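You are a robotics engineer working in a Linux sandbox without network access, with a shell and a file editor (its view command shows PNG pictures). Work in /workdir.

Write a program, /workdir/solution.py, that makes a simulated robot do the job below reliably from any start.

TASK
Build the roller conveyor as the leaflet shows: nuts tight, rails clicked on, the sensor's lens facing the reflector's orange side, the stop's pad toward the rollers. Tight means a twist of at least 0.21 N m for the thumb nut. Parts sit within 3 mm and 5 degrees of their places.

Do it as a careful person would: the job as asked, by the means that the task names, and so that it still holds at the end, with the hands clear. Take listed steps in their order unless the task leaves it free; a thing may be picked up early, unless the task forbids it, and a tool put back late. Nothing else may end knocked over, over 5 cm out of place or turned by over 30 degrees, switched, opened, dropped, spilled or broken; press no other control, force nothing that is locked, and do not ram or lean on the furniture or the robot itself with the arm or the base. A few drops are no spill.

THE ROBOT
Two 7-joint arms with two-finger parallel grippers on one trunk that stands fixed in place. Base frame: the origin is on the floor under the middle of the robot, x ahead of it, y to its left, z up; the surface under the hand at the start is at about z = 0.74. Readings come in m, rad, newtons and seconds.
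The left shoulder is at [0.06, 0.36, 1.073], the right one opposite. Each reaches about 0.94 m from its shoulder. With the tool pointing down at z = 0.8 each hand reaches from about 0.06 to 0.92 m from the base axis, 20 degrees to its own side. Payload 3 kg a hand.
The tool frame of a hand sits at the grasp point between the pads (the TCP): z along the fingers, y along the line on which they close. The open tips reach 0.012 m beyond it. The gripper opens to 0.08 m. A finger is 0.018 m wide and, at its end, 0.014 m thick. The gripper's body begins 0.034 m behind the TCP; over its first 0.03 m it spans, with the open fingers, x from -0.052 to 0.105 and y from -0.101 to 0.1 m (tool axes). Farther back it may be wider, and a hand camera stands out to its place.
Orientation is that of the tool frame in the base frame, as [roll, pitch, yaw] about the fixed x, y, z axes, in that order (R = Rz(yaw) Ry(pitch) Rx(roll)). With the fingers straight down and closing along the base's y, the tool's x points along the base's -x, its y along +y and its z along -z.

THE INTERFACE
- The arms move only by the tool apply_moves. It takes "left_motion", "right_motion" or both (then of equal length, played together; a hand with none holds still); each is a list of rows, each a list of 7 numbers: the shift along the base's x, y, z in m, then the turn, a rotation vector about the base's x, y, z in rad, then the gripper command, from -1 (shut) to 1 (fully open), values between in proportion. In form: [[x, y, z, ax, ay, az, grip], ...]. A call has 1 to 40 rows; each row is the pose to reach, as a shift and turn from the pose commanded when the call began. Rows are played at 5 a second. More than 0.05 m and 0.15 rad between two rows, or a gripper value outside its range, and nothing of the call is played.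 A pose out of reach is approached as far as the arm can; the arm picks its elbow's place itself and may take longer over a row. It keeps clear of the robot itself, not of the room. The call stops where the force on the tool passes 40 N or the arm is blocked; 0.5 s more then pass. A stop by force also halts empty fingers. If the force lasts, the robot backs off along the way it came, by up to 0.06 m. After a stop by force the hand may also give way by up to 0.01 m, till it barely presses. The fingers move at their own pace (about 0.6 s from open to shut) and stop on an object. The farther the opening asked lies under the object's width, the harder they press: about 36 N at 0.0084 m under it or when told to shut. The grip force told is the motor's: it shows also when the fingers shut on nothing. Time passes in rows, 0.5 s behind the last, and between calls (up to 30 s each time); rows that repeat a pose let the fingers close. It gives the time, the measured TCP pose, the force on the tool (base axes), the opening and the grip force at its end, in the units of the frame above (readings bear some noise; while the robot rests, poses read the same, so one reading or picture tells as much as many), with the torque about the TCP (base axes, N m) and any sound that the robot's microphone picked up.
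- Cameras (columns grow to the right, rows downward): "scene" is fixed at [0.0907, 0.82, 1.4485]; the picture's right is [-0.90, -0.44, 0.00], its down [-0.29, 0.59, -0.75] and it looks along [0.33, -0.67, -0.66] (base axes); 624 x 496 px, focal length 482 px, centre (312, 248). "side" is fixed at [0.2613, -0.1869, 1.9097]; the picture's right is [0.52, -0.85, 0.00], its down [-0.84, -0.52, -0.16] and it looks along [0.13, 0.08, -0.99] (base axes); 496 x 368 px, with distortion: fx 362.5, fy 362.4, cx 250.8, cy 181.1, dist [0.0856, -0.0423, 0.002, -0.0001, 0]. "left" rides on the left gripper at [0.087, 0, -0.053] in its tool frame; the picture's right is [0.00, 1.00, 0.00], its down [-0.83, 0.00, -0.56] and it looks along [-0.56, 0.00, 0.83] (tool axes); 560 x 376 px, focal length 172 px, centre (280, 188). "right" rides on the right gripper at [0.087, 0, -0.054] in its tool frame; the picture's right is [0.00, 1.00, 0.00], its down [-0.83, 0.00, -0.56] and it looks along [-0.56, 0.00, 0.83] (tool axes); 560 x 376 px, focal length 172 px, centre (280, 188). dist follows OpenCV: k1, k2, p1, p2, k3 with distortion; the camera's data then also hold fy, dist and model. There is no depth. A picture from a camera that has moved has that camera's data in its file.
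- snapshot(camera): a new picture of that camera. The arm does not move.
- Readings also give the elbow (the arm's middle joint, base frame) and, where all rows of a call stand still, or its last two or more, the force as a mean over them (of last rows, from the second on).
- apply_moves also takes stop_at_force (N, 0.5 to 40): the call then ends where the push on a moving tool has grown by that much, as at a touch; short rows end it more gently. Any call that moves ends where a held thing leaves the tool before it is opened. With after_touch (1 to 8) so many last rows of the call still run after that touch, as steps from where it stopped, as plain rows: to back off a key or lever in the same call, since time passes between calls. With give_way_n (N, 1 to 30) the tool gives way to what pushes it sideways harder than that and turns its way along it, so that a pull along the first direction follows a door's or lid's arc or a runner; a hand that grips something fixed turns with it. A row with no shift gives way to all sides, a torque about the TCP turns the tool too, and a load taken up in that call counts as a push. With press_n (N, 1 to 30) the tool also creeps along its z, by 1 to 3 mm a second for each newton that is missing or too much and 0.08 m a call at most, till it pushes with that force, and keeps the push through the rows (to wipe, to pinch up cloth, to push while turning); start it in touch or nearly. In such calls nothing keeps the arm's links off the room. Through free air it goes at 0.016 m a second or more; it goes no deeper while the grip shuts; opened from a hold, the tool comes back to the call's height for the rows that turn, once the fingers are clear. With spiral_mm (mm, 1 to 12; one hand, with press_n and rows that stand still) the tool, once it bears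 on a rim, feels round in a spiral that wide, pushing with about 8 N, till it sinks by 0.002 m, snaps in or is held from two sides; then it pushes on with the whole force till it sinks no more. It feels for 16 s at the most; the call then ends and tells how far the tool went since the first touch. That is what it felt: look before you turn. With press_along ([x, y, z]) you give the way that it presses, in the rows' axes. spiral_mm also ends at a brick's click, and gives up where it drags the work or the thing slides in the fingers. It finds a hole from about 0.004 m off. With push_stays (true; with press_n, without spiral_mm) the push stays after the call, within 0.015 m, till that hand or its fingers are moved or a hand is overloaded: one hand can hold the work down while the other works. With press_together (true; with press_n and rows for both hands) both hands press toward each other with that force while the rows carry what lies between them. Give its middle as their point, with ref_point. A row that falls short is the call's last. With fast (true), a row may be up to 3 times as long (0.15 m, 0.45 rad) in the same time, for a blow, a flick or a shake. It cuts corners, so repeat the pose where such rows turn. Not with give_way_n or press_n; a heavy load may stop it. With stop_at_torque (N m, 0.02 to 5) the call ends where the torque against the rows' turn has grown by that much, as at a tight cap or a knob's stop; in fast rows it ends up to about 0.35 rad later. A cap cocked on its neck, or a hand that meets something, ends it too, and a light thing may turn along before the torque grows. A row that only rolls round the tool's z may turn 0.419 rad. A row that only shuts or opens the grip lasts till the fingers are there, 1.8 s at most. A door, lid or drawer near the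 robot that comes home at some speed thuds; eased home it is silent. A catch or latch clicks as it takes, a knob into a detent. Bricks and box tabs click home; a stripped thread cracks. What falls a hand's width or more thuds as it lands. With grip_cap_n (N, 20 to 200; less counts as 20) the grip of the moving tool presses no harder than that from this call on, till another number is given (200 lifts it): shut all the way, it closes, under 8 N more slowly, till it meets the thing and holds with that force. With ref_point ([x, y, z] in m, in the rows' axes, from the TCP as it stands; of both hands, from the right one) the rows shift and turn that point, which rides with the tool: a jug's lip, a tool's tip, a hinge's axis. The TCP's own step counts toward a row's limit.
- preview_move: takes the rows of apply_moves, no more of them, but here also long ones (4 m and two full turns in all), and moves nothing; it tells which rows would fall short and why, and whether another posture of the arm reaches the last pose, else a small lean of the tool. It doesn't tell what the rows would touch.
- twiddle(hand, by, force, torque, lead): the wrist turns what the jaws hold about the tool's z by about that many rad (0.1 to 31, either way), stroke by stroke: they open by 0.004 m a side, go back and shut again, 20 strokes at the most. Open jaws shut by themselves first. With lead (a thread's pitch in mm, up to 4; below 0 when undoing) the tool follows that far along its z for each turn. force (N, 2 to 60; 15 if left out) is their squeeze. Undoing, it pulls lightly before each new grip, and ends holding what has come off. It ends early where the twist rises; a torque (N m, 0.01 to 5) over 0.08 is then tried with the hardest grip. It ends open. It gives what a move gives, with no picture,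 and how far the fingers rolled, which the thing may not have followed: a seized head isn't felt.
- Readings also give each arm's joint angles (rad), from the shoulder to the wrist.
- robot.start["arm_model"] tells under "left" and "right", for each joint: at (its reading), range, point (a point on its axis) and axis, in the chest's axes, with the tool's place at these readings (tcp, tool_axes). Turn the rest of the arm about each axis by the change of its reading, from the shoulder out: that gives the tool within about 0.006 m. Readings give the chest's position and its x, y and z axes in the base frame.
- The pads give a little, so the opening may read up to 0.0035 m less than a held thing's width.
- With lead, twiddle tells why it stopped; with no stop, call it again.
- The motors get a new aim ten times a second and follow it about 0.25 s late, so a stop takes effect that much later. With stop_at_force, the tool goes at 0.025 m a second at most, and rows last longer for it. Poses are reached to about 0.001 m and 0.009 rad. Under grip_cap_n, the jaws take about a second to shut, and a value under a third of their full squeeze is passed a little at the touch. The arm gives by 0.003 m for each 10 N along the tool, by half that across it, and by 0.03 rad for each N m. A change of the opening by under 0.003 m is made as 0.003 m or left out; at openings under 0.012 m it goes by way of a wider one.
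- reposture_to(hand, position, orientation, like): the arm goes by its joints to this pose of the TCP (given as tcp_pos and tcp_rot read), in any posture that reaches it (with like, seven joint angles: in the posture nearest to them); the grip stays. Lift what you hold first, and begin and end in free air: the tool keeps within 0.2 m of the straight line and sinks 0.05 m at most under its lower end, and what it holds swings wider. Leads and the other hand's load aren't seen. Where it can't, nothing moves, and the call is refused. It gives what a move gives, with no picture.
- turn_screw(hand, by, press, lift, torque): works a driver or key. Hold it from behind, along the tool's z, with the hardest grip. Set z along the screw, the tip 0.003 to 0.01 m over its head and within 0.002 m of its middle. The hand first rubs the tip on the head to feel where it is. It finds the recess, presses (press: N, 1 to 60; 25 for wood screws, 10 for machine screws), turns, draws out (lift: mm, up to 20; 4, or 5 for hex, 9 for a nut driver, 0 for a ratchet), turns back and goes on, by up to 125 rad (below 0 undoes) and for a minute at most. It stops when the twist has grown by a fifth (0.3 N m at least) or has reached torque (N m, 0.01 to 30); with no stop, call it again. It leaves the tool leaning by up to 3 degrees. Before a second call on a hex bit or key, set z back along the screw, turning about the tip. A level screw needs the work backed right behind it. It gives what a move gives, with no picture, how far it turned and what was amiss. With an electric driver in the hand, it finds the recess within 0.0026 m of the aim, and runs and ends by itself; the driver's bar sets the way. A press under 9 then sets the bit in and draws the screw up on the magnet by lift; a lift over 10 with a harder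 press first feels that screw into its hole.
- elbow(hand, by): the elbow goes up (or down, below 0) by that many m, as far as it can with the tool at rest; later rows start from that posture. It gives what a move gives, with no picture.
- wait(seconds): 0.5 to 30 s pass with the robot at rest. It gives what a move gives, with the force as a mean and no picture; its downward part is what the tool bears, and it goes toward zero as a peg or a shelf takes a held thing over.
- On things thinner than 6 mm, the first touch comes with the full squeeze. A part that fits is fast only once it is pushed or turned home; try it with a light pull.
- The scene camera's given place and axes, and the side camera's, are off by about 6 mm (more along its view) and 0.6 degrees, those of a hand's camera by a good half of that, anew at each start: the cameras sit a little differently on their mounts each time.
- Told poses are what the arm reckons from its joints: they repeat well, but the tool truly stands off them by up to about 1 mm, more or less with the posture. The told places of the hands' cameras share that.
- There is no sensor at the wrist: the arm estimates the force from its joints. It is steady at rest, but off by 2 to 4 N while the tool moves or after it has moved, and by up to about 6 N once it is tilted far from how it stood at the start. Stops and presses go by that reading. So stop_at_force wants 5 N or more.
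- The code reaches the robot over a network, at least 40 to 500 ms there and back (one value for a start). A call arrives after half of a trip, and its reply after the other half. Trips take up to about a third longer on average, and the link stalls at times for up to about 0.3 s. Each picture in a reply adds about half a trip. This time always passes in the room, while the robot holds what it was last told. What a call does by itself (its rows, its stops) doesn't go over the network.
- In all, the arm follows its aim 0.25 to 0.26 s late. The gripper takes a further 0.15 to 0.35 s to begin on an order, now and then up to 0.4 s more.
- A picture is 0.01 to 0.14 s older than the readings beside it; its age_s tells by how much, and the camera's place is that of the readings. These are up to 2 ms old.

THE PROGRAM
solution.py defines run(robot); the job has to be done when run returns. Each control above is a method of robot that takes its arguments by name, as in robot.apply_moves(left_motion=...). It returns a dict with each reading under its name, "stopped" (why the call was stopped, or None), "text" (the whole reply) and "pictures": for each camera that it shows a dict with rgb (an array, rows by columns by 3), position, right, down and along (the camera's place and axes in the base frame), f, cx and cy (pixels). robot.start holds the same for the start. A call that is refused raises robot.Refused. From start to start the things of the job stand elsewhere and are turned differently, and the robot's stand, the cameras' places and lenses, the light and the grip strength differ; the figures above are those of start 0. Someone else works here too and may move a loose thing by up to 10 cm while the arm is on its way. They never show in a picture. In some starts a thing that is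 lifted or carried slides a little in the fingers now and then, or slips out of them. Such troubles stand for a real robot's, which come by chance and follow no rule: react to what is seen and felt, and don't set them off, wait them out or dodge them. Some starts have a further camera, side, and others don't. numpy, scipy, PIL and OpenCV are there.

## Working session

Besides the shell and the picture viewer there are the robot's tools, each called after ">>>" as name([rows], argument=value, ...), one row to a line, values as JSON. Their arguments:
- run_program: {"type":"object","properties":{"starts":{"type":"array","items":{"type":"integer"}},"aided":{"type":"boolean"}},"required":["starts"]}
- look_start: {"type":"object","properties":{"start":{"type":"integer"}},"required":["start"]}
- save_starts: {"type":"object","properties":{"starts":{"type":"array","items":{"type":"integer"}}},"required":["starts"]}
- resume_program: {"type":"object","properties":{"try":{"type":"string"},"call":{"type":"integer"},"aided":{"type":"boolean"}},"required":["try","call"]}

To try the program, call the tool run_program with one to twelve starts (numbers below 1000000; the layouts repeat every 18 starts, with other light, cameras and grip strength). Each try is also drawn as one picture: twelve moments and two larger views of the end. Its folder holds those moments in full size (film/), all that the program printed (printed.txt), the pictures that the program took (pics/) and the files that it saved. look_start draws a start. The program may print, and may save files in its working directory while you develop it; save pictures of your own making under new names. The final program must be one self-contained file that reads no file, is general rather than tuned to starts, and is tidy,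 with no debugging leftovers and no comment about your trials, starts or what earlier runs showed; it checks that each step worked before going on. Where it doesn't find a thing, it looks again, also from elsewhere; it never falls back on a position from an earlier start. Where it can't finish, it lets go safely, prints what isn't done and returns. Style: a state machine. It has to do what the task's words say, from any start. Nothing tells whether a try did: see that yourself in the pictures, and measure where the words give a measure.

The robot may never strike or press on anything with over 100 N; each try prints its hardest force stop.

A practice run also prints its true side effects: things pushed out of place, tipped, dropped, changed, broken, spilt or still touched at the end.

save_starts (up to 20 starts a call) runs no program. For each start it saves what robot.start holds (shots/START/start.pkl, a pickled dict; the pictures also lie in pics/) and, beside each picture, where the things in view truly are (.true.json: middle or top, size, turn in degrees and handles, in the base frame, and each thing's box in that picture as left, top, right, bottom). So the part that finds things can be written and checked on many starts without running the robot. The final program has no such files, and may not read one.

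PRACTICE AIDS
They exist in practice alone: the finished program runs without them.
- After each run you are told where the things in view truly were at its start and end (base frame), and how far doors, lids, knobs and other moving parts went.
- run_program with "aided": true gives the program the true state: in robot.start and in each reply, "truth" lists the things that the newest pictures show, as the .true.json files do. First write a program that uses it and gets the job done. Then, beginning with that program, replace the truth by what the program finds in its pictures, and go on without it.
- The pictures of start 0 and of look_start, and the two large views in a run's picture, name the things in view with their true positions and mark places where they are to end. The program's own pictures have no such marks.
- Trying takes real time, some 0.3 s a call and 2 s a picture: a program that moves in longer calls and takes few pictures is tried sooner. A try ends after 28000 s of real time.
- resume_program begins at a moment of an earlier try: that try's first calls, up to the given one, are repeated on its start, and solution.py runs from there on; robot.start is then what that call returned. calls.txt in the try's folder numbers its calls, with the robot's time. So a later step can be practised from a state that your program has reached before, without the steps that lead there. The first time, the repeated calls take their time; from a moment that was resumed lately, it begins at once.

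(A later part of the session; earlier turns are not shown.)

```bash
cd /workdir && wc -l src/*.py && ls dev
```

```text
   117 src/10_base.py
   174 src/20_shapes.py
   120 src/30_kit.py
   115 src/40_view.py
   108 src/45_plate.py
   205 src/50_fit.py
   205 src/55_find.py
   213 src/60_world.py
   213 src/70_arm.py
   393 src/80_plan.py
   399 src/90_machine.py
  2262 total
all.sh
br.sh
build.py
cal.pkl
cal0.pkl
cal0.py
cal1.py
dbg.py
ds.py
ed.py
ex2.py
ex3.py
exlib.py
geo.py
gym.py
lg.sh
lib.py
m9.py
m9b.py
meas.py
montage.py
mrot.py
patch.py
pf.py
prof.py
pv.py
rl.py
rough.py
t1.py
t10.py
t11.py
t12.py
t13.py
t14.py
t15.py
t16.py
t17.py
t18.py
t19.py
t2.py
t20.py
t21.py
t22.py
t23.py
t24.py
t25.py
t26.py
t27.py
t28.py
t29.py
t3.py
t30.py
t31.py
t32.py
t33.py
t34.py
t35.py
t36.py
t37.py
t38.py
t4.py
t5.py
t6.py
t7.py
t8.py
t9.py
t_cal.py
t_cal2.py
t_col.py
t_ortho.py
truths.py
```

```bash
cd /workdir && cat src/10_base.py src/20_shapes.py src/30_kit.py
```

```text
import collections
import functools
import itertools
import math

import cv2
import numpy as np
from scipy import ndimage
from scipy.optimize import least_squares
from scipy.spatial import cKDTree
from scipy.spatial.transform import Rotation
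from scipy.stats import theilslopes

DEG = np.pi / 180
EX, EY, EZ = np.eye(3)
HANDS = ("left", "right")


class StepFailed(Exception):
    """A step did not work out; the state machine looks again and retries."""


# ---------------------------------------------------------------- poses (4 x 4)

def shift(x=0.0, y=0.0, z=0.0):
    pose = np.eye(4)
    pose[:3, 3] = x, y, z
    return pose


def turn(vector):
    pose = np.eye(4)
    pose[:3, :3] = cv2.Rodrigues(np.array(vector, float))[0]
    return pose


def flat(x, y, z, yaw=0.0):
    return shift(x, y, z) @ turn(yaw * EZ)


def inv(pose):
    back = np.eye(4)
    back[:3, :3] = pose[:3, :3].T
    back[:3, 3] = -pose[:3, :3].T @ pose[:3, 3]
    return back


def apply(pose, points):
    return np.asarray(points, float) @ pose[:3, :3].T + pose[:3, 3]


def place_of(pose):
    return pose[:3, 3].copy()


def turn_of(pose):
    return Rotation.from_matrix(pose[:3, :3]).as_rotvec()


def yaw_of(pose):
    """The part of a pose's turn that is about the vertical."""
    return np.arctan2(pose[1, 0] - pose[0, 1], pose[0, 0] + pose[1, 1])


def heading_of(pose):
    """The direction of a pose's x axis, seen from above."""
    return np.arctan2(pose[1, 0], pose[0, 0])


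def tilt_of(pose):
    return np.arccos(np.clip(pose[2, 2], -1, 1))


def nudged(pose, step):
    """The pose shifted by step[:3] and turned by step[3:] about its own origin, in base axes."""
    out = turn(step[3:6]) @ pose
    out[:3, 3] = pose[:3, 3] + step[:3]
    return out


def gap_between(start, goal):
    """The step that nudges start onto goal."""
    return np.r_[goal[:3, 3] - start[:3, 3], turn_of(goal @ inv(start))]


def raised(pose, by):
    return shift(z=by) @ pose


def swivelled(pose, angle):
    return nudged(pose, np.r_[0, 0, 0, 0, 0, angle])


def wrap(angle, period=2 * np.pi):
    return (angle + period / 2) % period - period / 2


def norm(vectors):
    return np.sqrt(np.square(vectors).sum(-1))


def unit(vectors):
    return vectors / (norm(vectors)[..., None] + 1e-12)


def level_grid(low, high, z, step):
    """Points that cover a level rectangle, as rows (x) by columns (y)."""
    x, y = np.meshgrid(np.arange(low[0], high[0], step), np.arange(low[1], high[1], step), indexing="ij")
    return np.stack([x, y, np.full(x.shape, float(z))], -1)


DOWN = turn(np.pi * EY)


def tool_pose(place, yaw=0.0, pitch=0.0, roll=0.0):
    """Fingers down; at yaw 0 the camera is on the robot's side; pitch swings the fingers toward it."""
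    return flat(*place, yaw) @ turn(pitch * EY) @ turn(roll * EX) @ DOWN


# ---------------------------------------------------------------- solids

CLOSE_UP = 140.0


class Boxes:
    """A set of oriented boxes: the form in which things hide and hinder each other."""

    def __init__(self, middles, axes, halves):
        self.middles, self.axes, self.halves = middles, axes, halves

    @staticmethod
    def join(sets):
        sets = list(sets) + [Boxes(np.zeros((0, 3)), np.zeros((0, 3, 3)), np.zeros((0, 3)))]
        return Boxes(*(np.concatenate(column) for column in zip(*((s.middles, s.axes, s.halves) for s in sets))))

    def __getitem__(self, which):
        return Boxes(self.middles[which], self.axes[which], self.halves[which])

    def moved(self, pose):
        return Boxes(apply(pose, self.middles), pose[:3, :3] @ self.axes, self.halves)

    def grown(self, by):
        return Boxes(self.middles, self.axes, self.halves + by)

    def corners(self):
        signs = np.array(list(itertools.product((-1, 1), repeat=3)))
        return self.middles[:, None] + (signs * self.halves[:, None]) @ self.axes.transpose(0, 2, 1)

    def spans(self):
        return (np.abs(self.axes) @ self.halves[..., None])[..., 0]

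    def lowest(self):
        return (self.middles - self.spans)[:, 2].min()

    def highest(self):
        return (self.middles + self.spans)[:, 2].max()

    def clearance(self, other, most=15.0):
        """The least distance to the other set (separating axes); negative where they overlap."""
        apart = np.abs(self.middles[:, None] - other.middles) - self.spans[:, None] - other.spans
        mine, theirs = np.nonzero(apart.max(2) < most)
        if not len(mine):
            return most
        a, b = self[mine], other[theirs]
        rows_a, rows_b = a.axes.transpose(0, 2, 1), b.axes.transpose(0, 2, 1)
        crossed = np.cross(rows_a[:, :, None], rows_b[:, None]).reshape(-1, 9, 3)
        crossed = np.where(norm(crossed)[..., None] > 1e-3, unit(crossed), EZ)
        ways = np.concatenate([rows_a, rows_b, crossed], 1)
        gaps = np.abs(ways @ (a.middles - b.middles)[..., None])
        gaps -= np.abs(ways @ a.axes) @ a.halves[..., None] + np.abs(ways @ b.axes) @ b.halves[..., None]
        return min(most, gaps.max(1).min())

    def hold(self, points, margin=0.0):
        """Which of the points lie inside a box."""
        return (abs((points - self.middles[:, None]) @ self.axes) < self.halves[:, None] + margin).all(2).any(0)

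    def entries(self, eye, rays):
        """For each box and ray: after how many lengths the ray enters the box, or infinity."""
        start = (eye - self.middles)[:, None] @ self.axes
        pace = 1 / (rays @ self.axes + 1e-9)
        middle, half = -start * pace, self.halves[:, None] * np.abs(pace)
        enter, leave = (middle - half).max(2), (middle + half).min(2)
        return np.where((enter < leave) & (leave > 0), enter, np.inf)

    def tops(self, points):
        """The height of the first box that lies straight below each point."""
        start, pace = (points - self.middles[:, None]) @ self.axes, 1 / (1e-9 - self.axes[:, 2:])
        middle, half = -start * pace, self.halves[:, None] * np.abs(pace)
        enter, leave = (middle - half).max(2), (middle + half).min(2)
        return points[:, 2] - np.where((enter < leave) & (enter > 0), enter, 999).min(0)

    def hide(self, points, eye):
        """Which of the points lie behind or inside a box, seen from the eye."""
        low, high = np.r_[points, [eye]].min(0), np.r_[points, [eye]].max(0)
        near = self[((self.middles + self.spans > low) & (self.middles - self.spans < high)).all(1)]
        return (near.entries(eye, points - eye) < 1).any(0)


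class Block:
    """A box of one colour, given by its ranges along x, y and z (one number: that far both ways)."""

    def __init__(self, x, y, z, colour="metal"):
        ranges = np.array([(-r, r) if np.isscalar(r) else sorted(r) for r in (x, y, z)], float)
        middle, half = ranges.mean(1), np.diff(ranges)[:, 0] / 2
        self.colour, self.flank = colour, 0.0
        self.boxes = Boxes(middle[None], np.eye(3)[None], half[None])

    def rims(self):
        middle, half, axes = self.boxes.middles[0], self.boxes.halves[0], np.eye(3)
        rows = []
        for k, s, t in itertools.product(range(3), (-1, 1), (-1, 1)):
            one, two = s * axes[k - 1], t * axes[k - 2]
            for along in spread(half[k]):
                rows.append([middle + (one + two) * half + along * axes[k], axes[k], one, two])
        return np.array(rows).reshape(-1, 4, 3)

    def edges(self, eye):
        """Points on the edges, each with its direction and the normals of the two faces that meet there."""
        return self.rims


class Sieve(Block):
    """A metal block with a grid of holes, given by their places along x and along y."""

    def __init__(self, x, y, z, holes):
        super().__init__(x, y, z)
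        corners = self.boxes.corners()[0]
        self.face = level_grid(corners[0] - 6, corners[-1] + 6, corners[-1, 2], 1.0)
        self.holes = np.array([(*place, corners[-1, 2]) for place in itertools.product(*holes)])


class Drum:
    """A cylinder of one colour round the z axis of the given pose."""

    def __init__(self, radius, z, colour="metal", pose=np.eye(4)):
        self.radius, self.colour, self.flank = radius, colour, 0.2 * radius * (colour in ("metal", "gleam"))
        low, high = (-z, z) if np.isscalar(z) else sorted(z)
        self.pose, self.half = pose @ shift(z=(low + high) / 2), (high - low) / 2
        slab = Block(radius, 0.3 * radius, self.half).boxes
        self.boxes = Boxes.join(slab.moved(self.pose @ turn(k * np.pi / 4 * EZ)) for k in range(4))
        angles = np.linspace(0, 2 * np.pi, 2 * int(4 + 2 * radius), endpoint=False)
        self.rims = np.array([[radius * out + self.half * end, np.cross(EZ, out), out, end]
                              for end in (EZ, -EZ) for out in np.c_[np.cos(angles), np.sin(angles), 0 * angles]])

    def edges(self, eye):
        toward = apply(inv(self.pose), eye) * (1, 1, 0)
        rows = [self.rims[::1 if norm(eye) < CLOSE_UP else 2]]
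        if norm(toward) > self.radius:
            grazing = np.arccos(self.radius / norm(toward))
            for sign in (-1, 1):
                angles = np.arctan2(toward[1], toward[0]) + sign * grazing + np.array([0, -0.1, 0.1])
                out, one, two = np.c_[np.cos(angles), np.sin(angles), 0 * angles]
                side = np.tile([self.radius * out, EZ, one, two], (len(spread(self.half)), 1, 1))
                side[:, 0, 2] = spread(self.half)
                rows.append(side)
        rows = np.concatenate(rows) @ self.pose[:3, :3].T
        rows[:, 0] += self.pose[:3, 3]
        return rows


def spread(half):
    """Evenly spaced places along an edge; long edges are sampled more thinly."""
    count = int(round((2 * half) ** 0.7 / 1.6))
    return ((np.arange(count) + 0.5) * 2 / max(count, 1) - 1) * half


def boxes_of(solids):
    return Boxes.join(solid.boxes for solid in solids)


NOTHING = Boxes.join([])


# ---------------------------------------------------------------- the gripper, in its tool frame

TIP = 12.0
FULL_OPENING = 80.0
CAMERA_PLACE = np.array([87.0, 0.0, -53.5])
HAND = boxes_of([
    Block(24, 101, (-100, -34)), Block(32, 45, (-110, -42)), Block((-53, -28), 18, (-83, -42)),
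    Block((72, 110), 16, (-85, -46)), Block((25, 80), 8, (-100, -66)), Block(46, 46, (-290, -105))])


@functools.cache
def fingers(opening):
    half = opening / 2
    steps = ((9, 0, 15, (-1, TIP)), (9.5, 0, 18, (-7, -1)), (10.5, 5, 22, (-14, -7)), (10.5, 5, 26.5, (-34, -14)))
    return boxes_of(Block(x, (s * (half + inner), s * (half + outer)), z)
                    for s in (-1, 1) for x, inner, outer, z in steps)


# ---------------------------------------------------------------- the kit

PITCH = 12.7
PLATE_HOLES = np.array([18, 31])
SURFACE = 740.0
TABLE = -12.7
TABLE_TOP = ((-255, -610), (430, 620))
TABLE_TO_GREY = np.exp([0, 0.22, 0.48])
WALL_X, WALL_HEIGHT, FLANGE = 45.0, 52.0, 3.2
STUD_X, STUD_HEIGHT, PIN_Y = 88.9, 15.0, 114.3
SLOTS = (np.arange(8) - 3.5) * 35.0
AXLE_HEIGHT, RAIL_HEIGHT = 35.0, 54.5
NUT_CAUGHT, NUT_TIGHT = 18.4, 12.3
SOCKET_HEIGHT = 15.0
PLATE_SOCKETS = ((-60, 172), (60, 172), (0, -172))
HOLDER_SOCKETS = ((-175, -130), (-175, -70), (-175, -10))
SHELF = TABLE + 6.0
LEAFLET_LEAN = 30 * DEG
CLUTTER_HEIGHT = 65.0
ALONG_X = turn(np.pi / 2 * EY)
LENS = shift(z=68) @ ALONG_X


def around(middle, half):
    return middle - half, middle + half


def row(count, middle=0.0):
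    return middle + (np.arange(count) - (count - 1) / 2) * PITCH


def slotted_wall(x, y, levels, slots):
    """levels: the heights of the wall's foot, of its slots' bottoms and of its top."""
    teeth = np.r_[x[0], np.c_[slots - 3.5, slots + 3.5].ravel(), x[1]].reshape(-1, 2)
    return [Block(x, around(y, 2), levels[:2])] + [Block(tooth, around(y, 2), levels[1:]) for tooth in teeth]


def roller_solids(colour):
    return [Drum(10, 37.4, colour, ALONG_X)] + [Drum(radius, (s * 37.4, s * end), "metal", ALONG_X)
                                                 for s in (-1, 1) for radius, end in ((4.8, 41.3), (2.5, 53))]


SOLIDS = {
    "frame": [Sieve(146.05, (-57, -2), (0, FLANGE), (row(23), row(4, -28.85))),
              *slotted_wall((-146.05, 146.05), 0, (0, 32, WALL_HEIGHT), SLOTS)],
    "nut": [Drum(13.6, (-2.3, 9), "black"), Drum(8.6, (-9, -2.3), "black"), Drum(2.8, 9.2)],
    "rubber roller": roller_solids("black"),
    "steel roller": roller_solids("gleam"),
    "rail": [Block(149.5, 6, 9.5, "blue")],
    "reflector": [Block(6.7, 16.7, (51, 83.1), "white"), Block(6, 6, (0, 51)),
                  Block((6.7, 6.9), 15, (51.7, 81.7), "orange")],
    "sensor": [Block(12.7, 11.7, (51, 83.1), "yellow"), Block(6, 6, (0, 51)),
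               Drum(9, (12.7, 17.8), "dark", LENS), Drum(7, (17.8, 18.3), "red", LENS)],
    "stop": [Block(7.7, 26.5, (41, 69.3), "red"), Block(6, 6, (0, 41)), Block((7.7, 13.5), 22.5, (46.7, 65.3), "dark")],
}
HULLS = {kind: boxes_of(solids) for kind, solids in SOLIDS.items()}
POSTS = ("reflector", "sensor", "stop")
ROLLERS = ("rubber roller", "steel roller")
LYING = ("rail", "nut", *ROLLERS)
QUARTER_TURNS = [turn(k * np.pi / 2 * EX) for k in range(4)]
POST_ATTITUDES = [np.eye(4), turn(np.pi * EX)] + [ALONG_X @ turn(k * np.pi / 2 * EZ) for k in range(4)]
TUMBLES = {"nut": [turn(2 * np.pi * k / count * EZ) @ turn(tilt * DEG * EY)
                   for tilt, count in ((0, 1), (15, 1), (50, 7), (90, 9), (135, 6), (180, 1)) for k in range(count)],
           "rail": QUARTER_TURNS}
RAIL_MARKS = SOLIDS["rail"] + [Block(149, 6.3, around(-2.5, 0.5)), Block(146, 3, (-9.9, -9.5))]
PLATE = Sieve(*PLATE_HOLES * PITCH / 2, (TABLE, 0), map(row, PLATE_HOLES))
FIXTURES = boxes_of(
    [PLATE]
    + [Drum(3.7, (0, 11), pose=shift(x, y)) for x in (-STUD_X, STUD_X) for y in (-PIN_Y, PIN_Y)]
    + [Drum(2.5, (0, STUD_HEIGHT), pose=shift(x)) for x in (-STUD_X, STUD_X)]
    + [Block(around(x, 9.5), around(y, 9.5), (0, SOCKET_HEIGHT), "black") for x, y in PLATE_SOCKETS]
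    + [Block(around(-175, 20), (-160, 20), (TABLE, SHELF))]
    + [Block(around(x, 9.5), around(y, 9.5), (SHELF, SHELF + SOCKET_HEIGHT)) for x, y in HOLDER_SOCKETS]
    + [Block((-205, 125), around(-288, 52), (TABLE, SHELF))]
    + [block for y in around(-288, 45)
       for block in slotted_wall((-190, 110), y, SHELF + np.array([0, 11, 19]), np.arange(-180, 101, 40))])
TABLE_SLAB = Block(*zip(*TABLE_TOP), (TABLE - 30, TABLE)).boxes
CONVEYOR = Block(104, 152, (0, 64)).boxes
CHANNEL = Block(WALL_X - 8, 140, (0, WALL_HEIGHT)).boxes


# ---------------------------------------------------------------- the leaflet's steps

class Job:
    """One part to be fitted. It is let go `drop` above its seat; nuts and rails are then made fast."""

    def __init__(self, name, kind, seat, drop=0.0):
        self.name, self.kind, self.seat, self.drop = name, kind, seat, drop
        self.part, self.fast, self.failures = None, False, 0

    def takes(self, part):
        """Whether the part sits in this job's place."""
        if part.kind != self.kind:
            return False
        off = place_of(part.pose) - place_of(self.seat)
        if self.kind == "nut":
            return norm(off[:2]) < 3 and off[2] < self.drop + 2.5 and part.pose[2, 2] > np.cos(8 * DEG)
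        axes = np.diag(part.pose.T @ self.seat)[:3]
        return norm(off) < 3 and (abs(axes[0]) if self.kind in LYING else axes.min()) > np.cos(5 * DEG)

    @property
    def done(self):
        return self.part is not None and (self.fast or self.kind not in ("nut", "rail"))


def leaflet_jobs():
    sides = (("far", 1), ("near", -1))
    rubber_slots = (1, 3)
    jobs = [Job(f"{name} frame", "frame", flat(side * WALL_X, 0, 0, side * np.pi / 2)) for name, side in sides]
    jobs += [Job(f"{name} nut", "nut", shift(side * STUD_X, 0, NUT_TIGHT), NUT_CAUGHT - NUT_TIGHT)
             for name, side in sides]
    jobs += [Job(f"{kind} in slot {slot + 1}", kind, shift(0, SLOTS[slot], AXLE_HEIGHT), 14.5)
             for kind in ROLLERS for slot in reversed(range(len(SLOTS)))
             if (slot in rubber_slots) == (kind == "rubber roller")]
    jobs += [Job(f"{name} rail", "rail", flat(side * WALL_X, 0, RAIL_HEIGHT, np.pi / 2)) for name, side in sides]
    near, far, end = PLATE_SOCKETS
    return jobs + [Job("reflector", "reflector", flat(*far, 0, np.pi)), Job("sensor", "sensor", flat(*near, 0, 0)),
                   Job("stop", "stop", flat(*end, 0, np.pi / 2))]
```

```bash
cd /workdir && cat src/40_view.py src/45_plate.py src/70_arm.py
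```

```text
# ---------------------------------------------------------------- pictures

def told_camera(picture):
    pose = shift(*np.multiply(picture["position"], 1000))
    pose[:3, :3] = np.transpose([picture["right"], picture["down"], picture["along"]])
    return pose


class View:
    """One picture of a hand camera, placed in the bench frame."""

    def __init__(self, picture, tool, opening, bench, mount):
        self.rgb = np.asarray(picture["rgb"], np.uint8)
        self.focal = picture["f"]
        self.centre = np.array([picture["cx"], picture["cy"]]) - 0.5
        self.told, self.told_tool, self.opening = told_camera(picture), tool, round(opening)
        self.place(bench, mount)

    def place(self, bench, mount):
        """bench: the bench frame as the arm reckons it; mount: the camera against its told pose."""
        self.pose = inv(bench) @ self.told @ mount
        self.tool = inv(bench) @ self.told_tool
        self.eye = place_of(self.pose)
        self.open = np.zeros(self.rgb.shape[:2], np.float32)
        self.open[2:-2, 2:-2] = 1
        own = Boxes.join([fingers(self.opening).grown(0.5), Block(20, 101, (-60, -33)).boxes]).moved(self.tool)
        for corners in own.corners():
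            cv2.fillConvexPoly(self.open, cv2.convexHull(self.project(corners).round().astype(np.int32)), 0)
        self.open = cv2.erode(self.open, np.ones((3, 3)))

    def depth(self, points):
        return (points - self.eye) @ self.pose[:3, 2]

    def project(self, points):
        local = (points - self.eye) @ self.pose[:3, :3]
        return self.centre + self.focal * local[..., :2] / np.maximum(local[..., 2:], 1.0)

    def rays(self, pixels):
        local = (pixels - self.centre) / self.focal
        return unit(local @ self.pose[:3, :2].T + self.pose[:3, 2])

    def resect(self, places, pixels):
        """The misfit in pixels and the pose of a plane whose given places show at these pixels."""
        lens = np.array([[self.focal, 0, self.centre[0]], [0, self.focal, self.centre[1]], [0, 0, 1]])
        _, spin, place = cv2.solvePnP(places, pixels, lens, None)
        pose = self.pose @ shift(*place.ravel()) @ turn(spin)
        return np.median(norm(self.project(apply(pose, places)) - pixels)), pose

    def shows(self, points):
        return (sample(self.open, self.project(points)) > 0.9) & (self.depth(points) > 15)

    def watches(self, place, others):
        """Whether the place is near and in plain sight."""
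        return norm(place - self.eye) < 290 and self.shows(place[None])[0] and not others.hide(place[None], self.eye)[0]

    def grey(self):
        return self.rgb.astype(np.float32).mean(2)

    def white(self):
        """What a grey as bright as the table top looks like; it takes out exposure and colour cast."""
        spots = level_grid(*TABLE_TOP, TABLE, 8).reshape(-1, 3)
        colours = sample(self.rgb, self.project(spots[self.shows(spots) & (norm(spots - self.eye) < 450)])) + 2.0
        redness, blueness = np.log(colours[:, ::2] / colours[:, 1:2]).T
        brown = (abs(redness - 0.24) < 0.15) & (abs(blueness + 0.3) < 0.18) & (redness - blueness > 0.33)
        return np.float32((np.median(colours[brown], 0) if brown.sum() > 20 else (125, 100, 75)) * TABLE_TO_GREY)

    def colours(self):
        """For each colour of the kit, how well each pixel matches it, from 0 to 1."""
        logs = np.log((cv2.GaussianBlur(self.rgb.astype(np.float32), (0, 0), 0.7) + 2) / self.white)
        light, red, blue = logs.max(2), logs[..., 0] - logs[..., 1], logs[..., 2] - logs[..., 1]
        tint = np.hypot(red, blue)
        white = ramp(light, -0.55, -0.3) * ramp(tint, 0.28, 0.18)
        specks = cv2.blur(cv2.morphologyEx(np.exp(logs[..., 1]), cv2.MORPH_BLACKHAT, np.ones((7, 7))), (9, 9))
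        return {
            "blue": ramp(blue - red, 0.3, 0.7),
            "yellow": ramp(blue, -0.6, -0.95) * ramp(red, 0.55, 0.42),
            "red": ramp(red, 0.42, 0.62) * ramp(blue, -0.65, -0.4),
            "orange": ramp(red, 0.38, 0.52) * ramp(blue, -0.4, -0.65),
            "black": ramp(light, -0.35, -0.6) * ramp(tint, 0.36, 0.2),
            "dark": ramp(light, -0.3, -0.6),
            "white": white,
            "plain": white * ramp(specks, 0.07, 0.025),
            "table": ramp(np.hypot(red - 0.22, blue + 0.26), 0.2, 0.1),
            "gleam": ramp(tint, 0.36, 0.22) * ramp(light, -0.9, -0.6),
            "metal": ramp(tint, 0.7, 0.5) * ramp(light, -0.9, -0.5),
        }

    def slopes(self):
        """The picture's slopes to the right and downward, in brightness and in two stressed tints."""
        mix = np.float32([[1 / 3, 1 / 3, 1 / 3], [1.5, -1.5, 0], [0.75, 0.75, -1.5]])
        image = cv2.GaussianBlur(cv2.transform(self.rgb / self.white, mix), (0, 0), 0.6)
        return [cv2.Sobel(image, cv2.CV_32F, 1 - k, k) / 8 for k in (0, 1)]

    def sharpness(self, pixels, across):
        """How clearly the picture changes at these pixels in the given direction alone."""
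        right, down = (sample(slope, pixels) for slope in self.slopes)
        x, y = across[..., :1], across[..., 1:]
        return np.maximum(norm(right * x + down * y) - 1.3 * norm(right * y - down * x), 0)


def ramp(values, none, full):
    return np.clip((values - none) / (full - none), 0, 1)


def sample(image, pixels):
    """The image's values at these pixels; zero outside it."""
    maps = np.clip(pixels, -9, 9999).astype(np.float32).reshape(len(pixels), -1, 2) if len(pixels) else None
    shape = pixels.shape[:-1] + image.shape[2:]
    return np.zeros(shape) if maps is None else cv2.remap(image, maps, None, cv2.INTER_LINEAR).reshape(shape)


# ---------------------------------------------------------------- the plate's hole grid

def dark_dots(view, grid, farthest):
    """The middles of small dark spots on a plane that is given as a grid of points 1 mm apart."""
    image = cv2.GaussianBlur(sample(view.grey, view.project(grid)), (0, 0), 0.7)
    filled = cv2.morphologyEx(image, cv2.MORPH_CLOSE, cv2.getStructuringElement(cv2.MORPH_ELLIPSE, (9, 9)))
    depth = cv2.GaussianBlur((filled - image) / (filled + 8), (0, 0), 1.4)
    usable = cv2.erode(np.uint8(view.shows(grid) & (norm(grid - view.eye) < farthest)), np.ones((11, 11)),
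                       borderValue=0)
    i, j = np.nonzero((depth == ndimage.maximum_filter(depth, 9)) & (depth > 0.05) & (usable > 0))
    points = grid[i, j]
    for di, dj in ((1, 0), (0, 1)):
        before, after = depth[i - di, j - dj], depth[i + di, j + dj]
        part = 0.5 * (before - after) / (before + after - 2 * depth[i, j] - 1e-9)
        points = points + part[:, None] * (grid[di, dj] - grid[0, 0])
    return points


def grid_members(points):
    """The points that have neighbours one pitch away at right angles, and four times the grid's angle."""
    pairs = cKDTree(points).query_pairs(PITCH * 1.13, output_type="ndarray")
    pairs = pairs[norm(points[pairs[:, 0]] - points[pairs[:, 1]]) > PITCH * 0.88]
    steps = points[pairs[:, 0]] - points[pairs[:, 1]]
    votes = np.zeros(len(points), complex)
    for ends in pairs.T:
        np.add.at(votes, ends, np.exp(4j * np.arctan2(steps[:, 1], steps[:, 0])))
    return points[abs(votes) > 2.5], votes[abs(votes) > 2.5]


def locate_plate(views):
    """The plate's rough pose, as the place of its size that holds the most grid holes; or None."""
    grid = level_grid((200, -550), (1000, 550), 0, 1.0)
    found = [grid_members(dark_dots(view, grid, 480)) for view in views]
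    points, votes = (np.concatenate(column) for column in zip(*found))
    if len(points) < 80:
        return None
    likely = np.linspace(-np.pi, np.pi, 180)
    yaw = likely[np.exp(20 * np.cos(np.angle(votes) - likely[:, None])).sum(1).argmax()] / 4
    points = points[np.cos(np.angle(votes) - 4 * yaw) > 0.95]
    frame = flat(*np.median(points, 0), yaw)
    grid = apply(frame, level_grid((-400, -500), (400, 500), 0, 1.0))
    tally = sum(view.shows(grid) & (norm(grid - view.eye) < 480) for view in views) * -0.25 / PITCH ** 2
    local = apply(inv(frame), points)
    tally += np.histogram2d(local[:, 0], local[:, 1], tally.shape, ((-400, 400), (-500, 500)))[0]
    size = np.int32(PLATE_HOLES[::-1] * PITCH)
    merit = 2 * cv2.boxFilter(tally, -1, size, normalize=False) - cv2.boxFilter(tally, -1, size + 50, normalize=False)
    return flat(*grid[np.unravel_index(merit.argmax(), merit.shape)], yaw) if merit.max() > 30 else None


def number_holes(view):
    """Pixels of the plate's holes and their places on the grid, right up to whole pitches; or None."""
    points = dark_dots(view, level_grid((-150, -235), (150, 235), 0, 1.0), 330)
    members = grid_members(points)[0][:, :2]
    if len(members) < 40:
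        return None
    phases = np.exp(2j * np.pi * members / PITCH)
    agreement = ((norm(members[:, None] - members) < 40) @ phases * phases.conj()).real.sum(1)
    seed = members[(agreement - norm(members) / 20).argmax()]
    mapping = np.array([[1, 0, -seed[0]], [0, 1, -seed[1]], [0, 0, PITCH]])
    for radius, slack in ((30, 0.25), (50, 0.12), (80, 0.12), (130, 0.1), (200, 0.1), (500, 0.08), (500, 0.07)):
        places = cv2.perspectiveTransform(points[None, :, :2], mapping)[0]
        good = (norm(points[:, :2] - seed) < radius) & (norm(places - places.round()) < slack)
        mapping = cv2.findHomography(points[good, :2], places[good].round())[0] if good.sum() > 8 else None
        if mapping is None:
            return None
    return view.project(points[good]), np.c_[places[good].round() * PITCH, np.zeros(good.sum())]


def calibrate(views, bench):
    """The bench frame and the camera's mount that fit the holes in all these views; or None."""
    found = [(view, *holes) for view in views if (holes := number_holes(view)) and len(holes[0]) > 50]
    if len(found) < 4:
        return None
    # Each view tells where its camera stands up to whole pitches; one mount offset suits them all.
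    offsets = np.array(list(itertools.product(np.arange(-14, 14.1, 0.7), np.arange(-14, 14.1, 0.7), range(-22, 23))))
    shifts = np.array([apply(view.pose, offsets) - apply(inv(view.resect(places, pixels)[1]), view.eye)
                       for view, pixels, places in found])
    phases = np.exp(2j * np.pi * shifts[..., :2] / PITCH).mean(0)
    best = (abs(phases).sum(1) - shifts[..., 2].var(0) / 12 - (norm(offsets) / 80) ** 2).argmax()
    origin = np.angle(phases[best]) / (2 * np.pi) * PITCH
    for (_, _, places), moved in zip(found, shifts[:, best]):
        places[:, :2] += np.round((moved[:2] - origin) / PITCH) * PITCH
    # The plate's middle is where its outline takes in the most holes and the fewest places without one.
    holes = np.concatenate([places for _, _, places in found])
    lattice = level_grid((-16 * PITCH, -22 * PITCH), (16 * PITCH, 22 * PITCH), 0, PITCH).reshape(-1, 3)
    watched = sum(view.shows(lattice) & (norm(lattice - view.eye) < 280) for view, _, _ in found)
    middles = (np.array(list(itertools.product(range(-5, 6), repeat=2))) + (PLATE_HOLES - 1) % 2 / 2) * PITCH
    inside = (abs(np.r_[holes, lattice][:, :2] - middles[:, None]) < PLATE_HOLES * PITCH / 2).all(2)
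    merit = inside @ np.r_[np.ones(len(holes)), -0.3 * watched]
    if np.diff(np.sort(merit))[-1] < 4:
        return None
    middle = np.r_[middles[merit.argmax()], 0]

    def misfit(values):
        errors = [values[9:11] * 2000]
        for view, pixels, places in found:
            camera = inv(bench @ nudged(np.eye(4), values[6:])) @ view.told @ nudged(np.eye(4), values[:6])
            local = apply(inv(camera), places - middle)
            errors.append((view.centre + view.focal * local[:, :2] / local[:, 2:] - pixels).ravel())
        return np.concatenate(errors)

    first = np.r_[offsets[best], 0, 0, 0, origin + middle[:2], shifts[:, best, 2].mean(), 0, 0, 0]
    fitted = least_squares(misfit, first, loss="soft_l1", f_scale=0.3, x_scale="jac")
    if np.median(abs(fitted.fun)) > 0.5:
        return None
    return bench @ nudged(np.eye(4), fitted.x[6:]), nudged(np.eye(4), fitted.x[:6])


# ---------------------------------------------------------------- the arms

WRIST_BACK, WRIST_ASIDE = 207.0, 88.0
SPAN_LIMITS, SPAN_EASY = (220.0, 713.0), (250.0, 690.0)
TWIST_LIMIT, TWIST_EASY = 2.7, 2.3
TRAVEL_GAP = 15.0
WRIST = Block(58, 58, 58).boxes
HEADROOM = Block(*zip(*TABLE_TOP), (0, 74)).boxes
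COLUMN = Block(85, 95, (-340, 80)).boxes


class Arm:
    """One arm with its hand and camera. All poses are those of the tool, in the bench frame."""

    def __init__(self, robot, readings, sounds, hand):
        self.robot, self.readings, self.sounds, self.hand = robot, readings, sounds, hand
        self.side = 1 if hand == "left" else -1
        self.bench, self.mount = shift(z=SURFACE - TABLE), np.eye(4)
        self.told_shoulder = 1000 * np.add(readings["chest position"], readings["arm_model"][hand]["point"][0])
        self.told_aim, self.opening = self.told_pose, FULL_OPENING

    @property
    def told_pose(self):
        pose = shift(*np.multiply(self.readings[self.hand + "_tcp_pos"], 1000))
        pose[:3, :3] = Rotation.from_euler("xyz", self.readings[self.hand + "_tcp_rot"]).as_matrix()
        return pose

    @property
    def pose(self):
        return inv(self.bench) @ self.told_pose

    @property
    def aim(self):
        return inv(self.bench) @ self.told_aim

    @property
    def shoulder(self):
        return (self.told_shoulder - self.bench[:3, 3]) @ self.bench[:3, :3]

    @property
    def width(self):
        return 1000 * self.readings[self.hand + "_grip_width"]

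    @property
    def resting_pose(self):
        return tool_pose(self.shoulder + (290, 140 * self.side, -25))

    def wrist(self, pose):
        behind = pose[:3, 3] - WRIST_BACK * pose[:3, 2]
        inward = self.shoulder - behind
        return behind + WRIST_ASIDE * unit(inward - inward @ pose[:3, 2] * pose[:3, 2])

    def span(self, pose):
        return norm(self.wrist(pose) - self.shoulder)

    def middle_yaw(self, pose):
        """The yaw at which the last joint would stand in the middle of its range."""
        out = pose[:3, 3] - WRIST_BACK * pose[:3, 2] - self.shoulder
        return np.arctan2(out[1], out[0]) - self.side * np.pi / 4

    def twist(self, pose):
        return wrap(yaw_of(pose @ DOWN) - self.middle_yaw(pose))

    def strain(self, pose):
        """0 for a pose that the arm takes with ease, more near its limits, infinite beyond them."""
        span, twist = self.span(pose), abs(self.twist(pose))
        across = (self.shoulder[1] - pose[1, 3]) * self.side - 0.5 * (pose[0, 3] - self.shoulder[0])
        if not SPAN_LIMITS[0] < span < SPAN_LIMITS[1] or twist > TWIST_LIMIT or across > 400:
            return np.inf
        return (max(0, SPAN_EASY[0] - span, span - SPAN_EASY[1]) / 20 + max(0, twist - TWIST_EASY) * 2
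                + max(0, across - 250) / 150)

    def boxes(self, pose):
        return Boxes.join([HAND.moved(pose), WRIST.moved(shift(*self.wrist(pose)))])

    def within_reach(self, pose):
        for _ in range(40):
            span = self.span(pose)
            excess = span - np.clip(span, SPAN_LIMITS[0] + 5, SPAN_LIMITS[1])
            if abs(excess) < 0.5:
                break
            pose = shift(*-excess * unit((self.wrist(pose) - self.shoulder) * (1, 1, 0))) @ pose
        return pose

    def line(self, start, goal, step=44.0, swing=0.125):
        """Poses on the straight way to the goal; the hand turns the way round that its last joint allows."""
        def coordinates(pose):
            yaw = self.middle_yaw(pose) + self.twist(pose)
            return np.r_[pose[:3, 3], turn_of(pose @ DOWN @ turn(-yaw * EZ))[:2], yaw]
        first, last = coordinates(start), coordinates(goal)
        count = int(np.ceil(max(1, norm((last - first)[:3]) / step, norm((last - first)[3:]) / swing)))
        return [shift(*at[:3]) @ turn((at[3], at[4], 0)) @ turn(at[5] * EZ) @ DOWN
                for at in np.linspace(first, last, count + 1)[1:]]

    def row(self, pose, opening):
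        gap = gap_between(self.told_aim, self.bench @ pose)
        return [float(value) for value in (*gap[:3] / 1000, *gap[3:], 2 * opening / FULL_OPENING - 1)]

    def call(self, control, **arguments):
        try:
            reply = getattr(self.robot, control)(**arguments)
        except self.robot.Refused as refusal:
            raise StepFailed(f"{control} was refused: {refusal}") from refusal
        self.readings.update(reply)
        self.sounds.add(str(reply.get("heard")))
        return reply

    def reaches(self, poses):
        """Whether the robot says that the arm can go through these poses in turn."""
        way = [pose for start, goal in zip([self.aim] + poses, poses) for pose in self.line(start, goal, 250, 1.0)]
        rows = np.array([self.row(self.within_reach(pose), self.opening) for pose in way[:40]])
        for before, after in zip(rows[:, 3:6], rows[1:, 3:6]):
            after -= 2 * np.pi * unit(after) * (norm(after - before) > np.pi)
        return "fall short" not in self.call("preview_move", **{self.hand + "_motion": rows.tolist()})["text"]

    def play(self, poses, openings=None, **options):
        """Goes through the poses; returns why the robot stopped short, or None."""
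        steps = list(zip(poses, openings or itertools.repeat(self.opening)))
        while steps:
            rows = list(itertools.takewhile(lambda row: norm(row[3:6]) < 2.9, itertools.starmap(self.row, steps[:40])))
            stopped = self.call("apply_moves", **{self.hand + "_motion": rows}, **options)["stopped"]
            (pose, self.opening), steps = steps[len(rows) - 1], steps[len(rows):]
            self.told_aim = self.told_pose if stopped else self.bench @ pose
            if stopped:
                return stopped
        return None

    def follow(self, poses):
        """Goes through poses in free air and makes sure that the tool arrives."""
        for _ in range(3):
            if stopped := self.play(poses + poses[-1:]):
                raise StepFailed(f"the {self.hand} arm was stopped: {stopped}")
            miss = gap_between(self.told_aim, self.told_pose)
            arrived = norm(miss[:3]) < 2 and norm(miss[3:]) < 0.02
            self.told_aim = nudged(self.told_aim, miss * (0.3 if arrived else 1))
            if arrived:
                return
            poses = self.line(self.aim, poses[-1], 20)
        raise StepFailed(f"the {self.hand} arm falls short")

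    def go(self, goal, step=30.0):
        self.follow(self.line(self.aim, goal, step))

    def feel(self, goal, force, step=4.0):
        """Goes slowly toward the goal until something resists; returns how much of the way is left."""
        way = unit(place_of(goal) - place_of(self.aim))
        stopped = self.play(self.line(self.aim, goal, step), stop_at_force=force)
        left = (place_of(goal) - place_of(self.pose)) @ way
        if stopped:
            self.told_aim = self.bench @ shift(*-left * way) @ goal
        return left

    def feel_round(self):
        """Presses down lightly in a spiral until the held thing sinks in."""
        self.play([self.aim] * 3, press_n=10, press_along=[0, 0, -1], spiral_mm=4)
        self.told_aim = shift(*place_of(self.told_pose) - place_of(self.told_aim)) @ self.told_aim

    def at_height(self, pose, height):
        return self.within_reach(raised(pose, height - pose[2, 3]))

    def lift_needed(self, pose, tips, obstacles):
        """How far above this pose the hand keeps clear of the obstacles."""
        lift = 0.0
        while pose[2, 3] + lift < 420:
            over = self.at_height(pose, pose[2, 3] + lift)
            lack = TRAVEL_GAP - Boxes.join([self.boxes(over), tips.moved(over)]).clearance(obstacles, TRAVEL_GAP)
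            if lack <= 0:
                return lift
            lift += max(lack, 5)
        raise StepFailed("there is no free way")

    def travel(self, goal, obstacles, load=()):
        """Goes up, across and down to the goal; with a load (boxes) gently, and no higher than need be."""
        far = not load and norm((place_of(goal) - place_of(self.aim))[:2]) > 120
        obstacles = Boxes.join([obstacles, COLUMN.moved(shift(*self.shoulder))] + [HEADROOM] * bool(far))
        tips = Boxes.join([fingers(round(max(self.opening, self.width))), *load])
        step = 24.0 if load else 44.0
        way = [self.aim] + self.line(self.aim, goal, step)
        lifts = ndimage.maximum_filter1d([self.lift_needed(pose, tips, obstacles) for pose in way], 3)
        heights = lifts + [pose[2, 3] for pose in way]
        heights = np.minimum(np.maximum.accumulate(heights), np.maximum.accumulate(heights[::-1])[::-1])
        way = list(map(self.at_height, way, heights))
        across = [pose for ends in zip(way, way[1:]) for pose in self.line(*ends, step + 2, 0.135)]
        rise = self.line(self.aim, way[0], step / 2) + way[:1] if lifts[0] else []
        fall = way[-1:] + self.line(way[-1], goal, step / 1.5) if lifts[-1] else []
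        self.follow(rise + across + fall)

    def grip(self, opening):
        self.play([self.aim], [opening])

    def view_of(self, picture):
        return View(picture, self.told_pose, self.width, self.bench, self.mount)

    def look(self):
        return self.view_of(self.call("snapshot", camera=self.hand)["pictures"][self.hand])

    def look_from(self, eye, yaw, pitch, obstacles):
        """Takes a picture from as near this place of the camera as reach and obstacles allow."""
        avoided = Boxes.join([obstacles, HEADROOM])
        for _ in range(30):
            pose = tool_pose(eye, yaw * DEG, pitch * DEG) @ shift(*-CAMERA_PLACE)
            excess = np.sign(self.span(pose) - np.clip(self.span(pose), *SPAN_EASY))
            hindered = Boxes.join([self.boxes(pose), fingers(FULL_OPENING).moved(pose)]).clearance(avoided, 30) < 22
            overwound = np.sign(self.twist(pose)) * (abs(self.twist(pose)) > TWIST_EASY)
            if not (excess or hindered or overwound):
                break
            eye = eye - 8 * excess * unit((eye - self.shoulder) * (1, 1, 0)) + hindered * np.array([-10, 0, 10])
            yaw, pitch = yaw - 10 * overwound, pitch - 4 * excess * np.cos(yaw * DEG)
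        self.opening = FULL_OPENING
        self.travel(pose, obstacles)
        return self.look()
```

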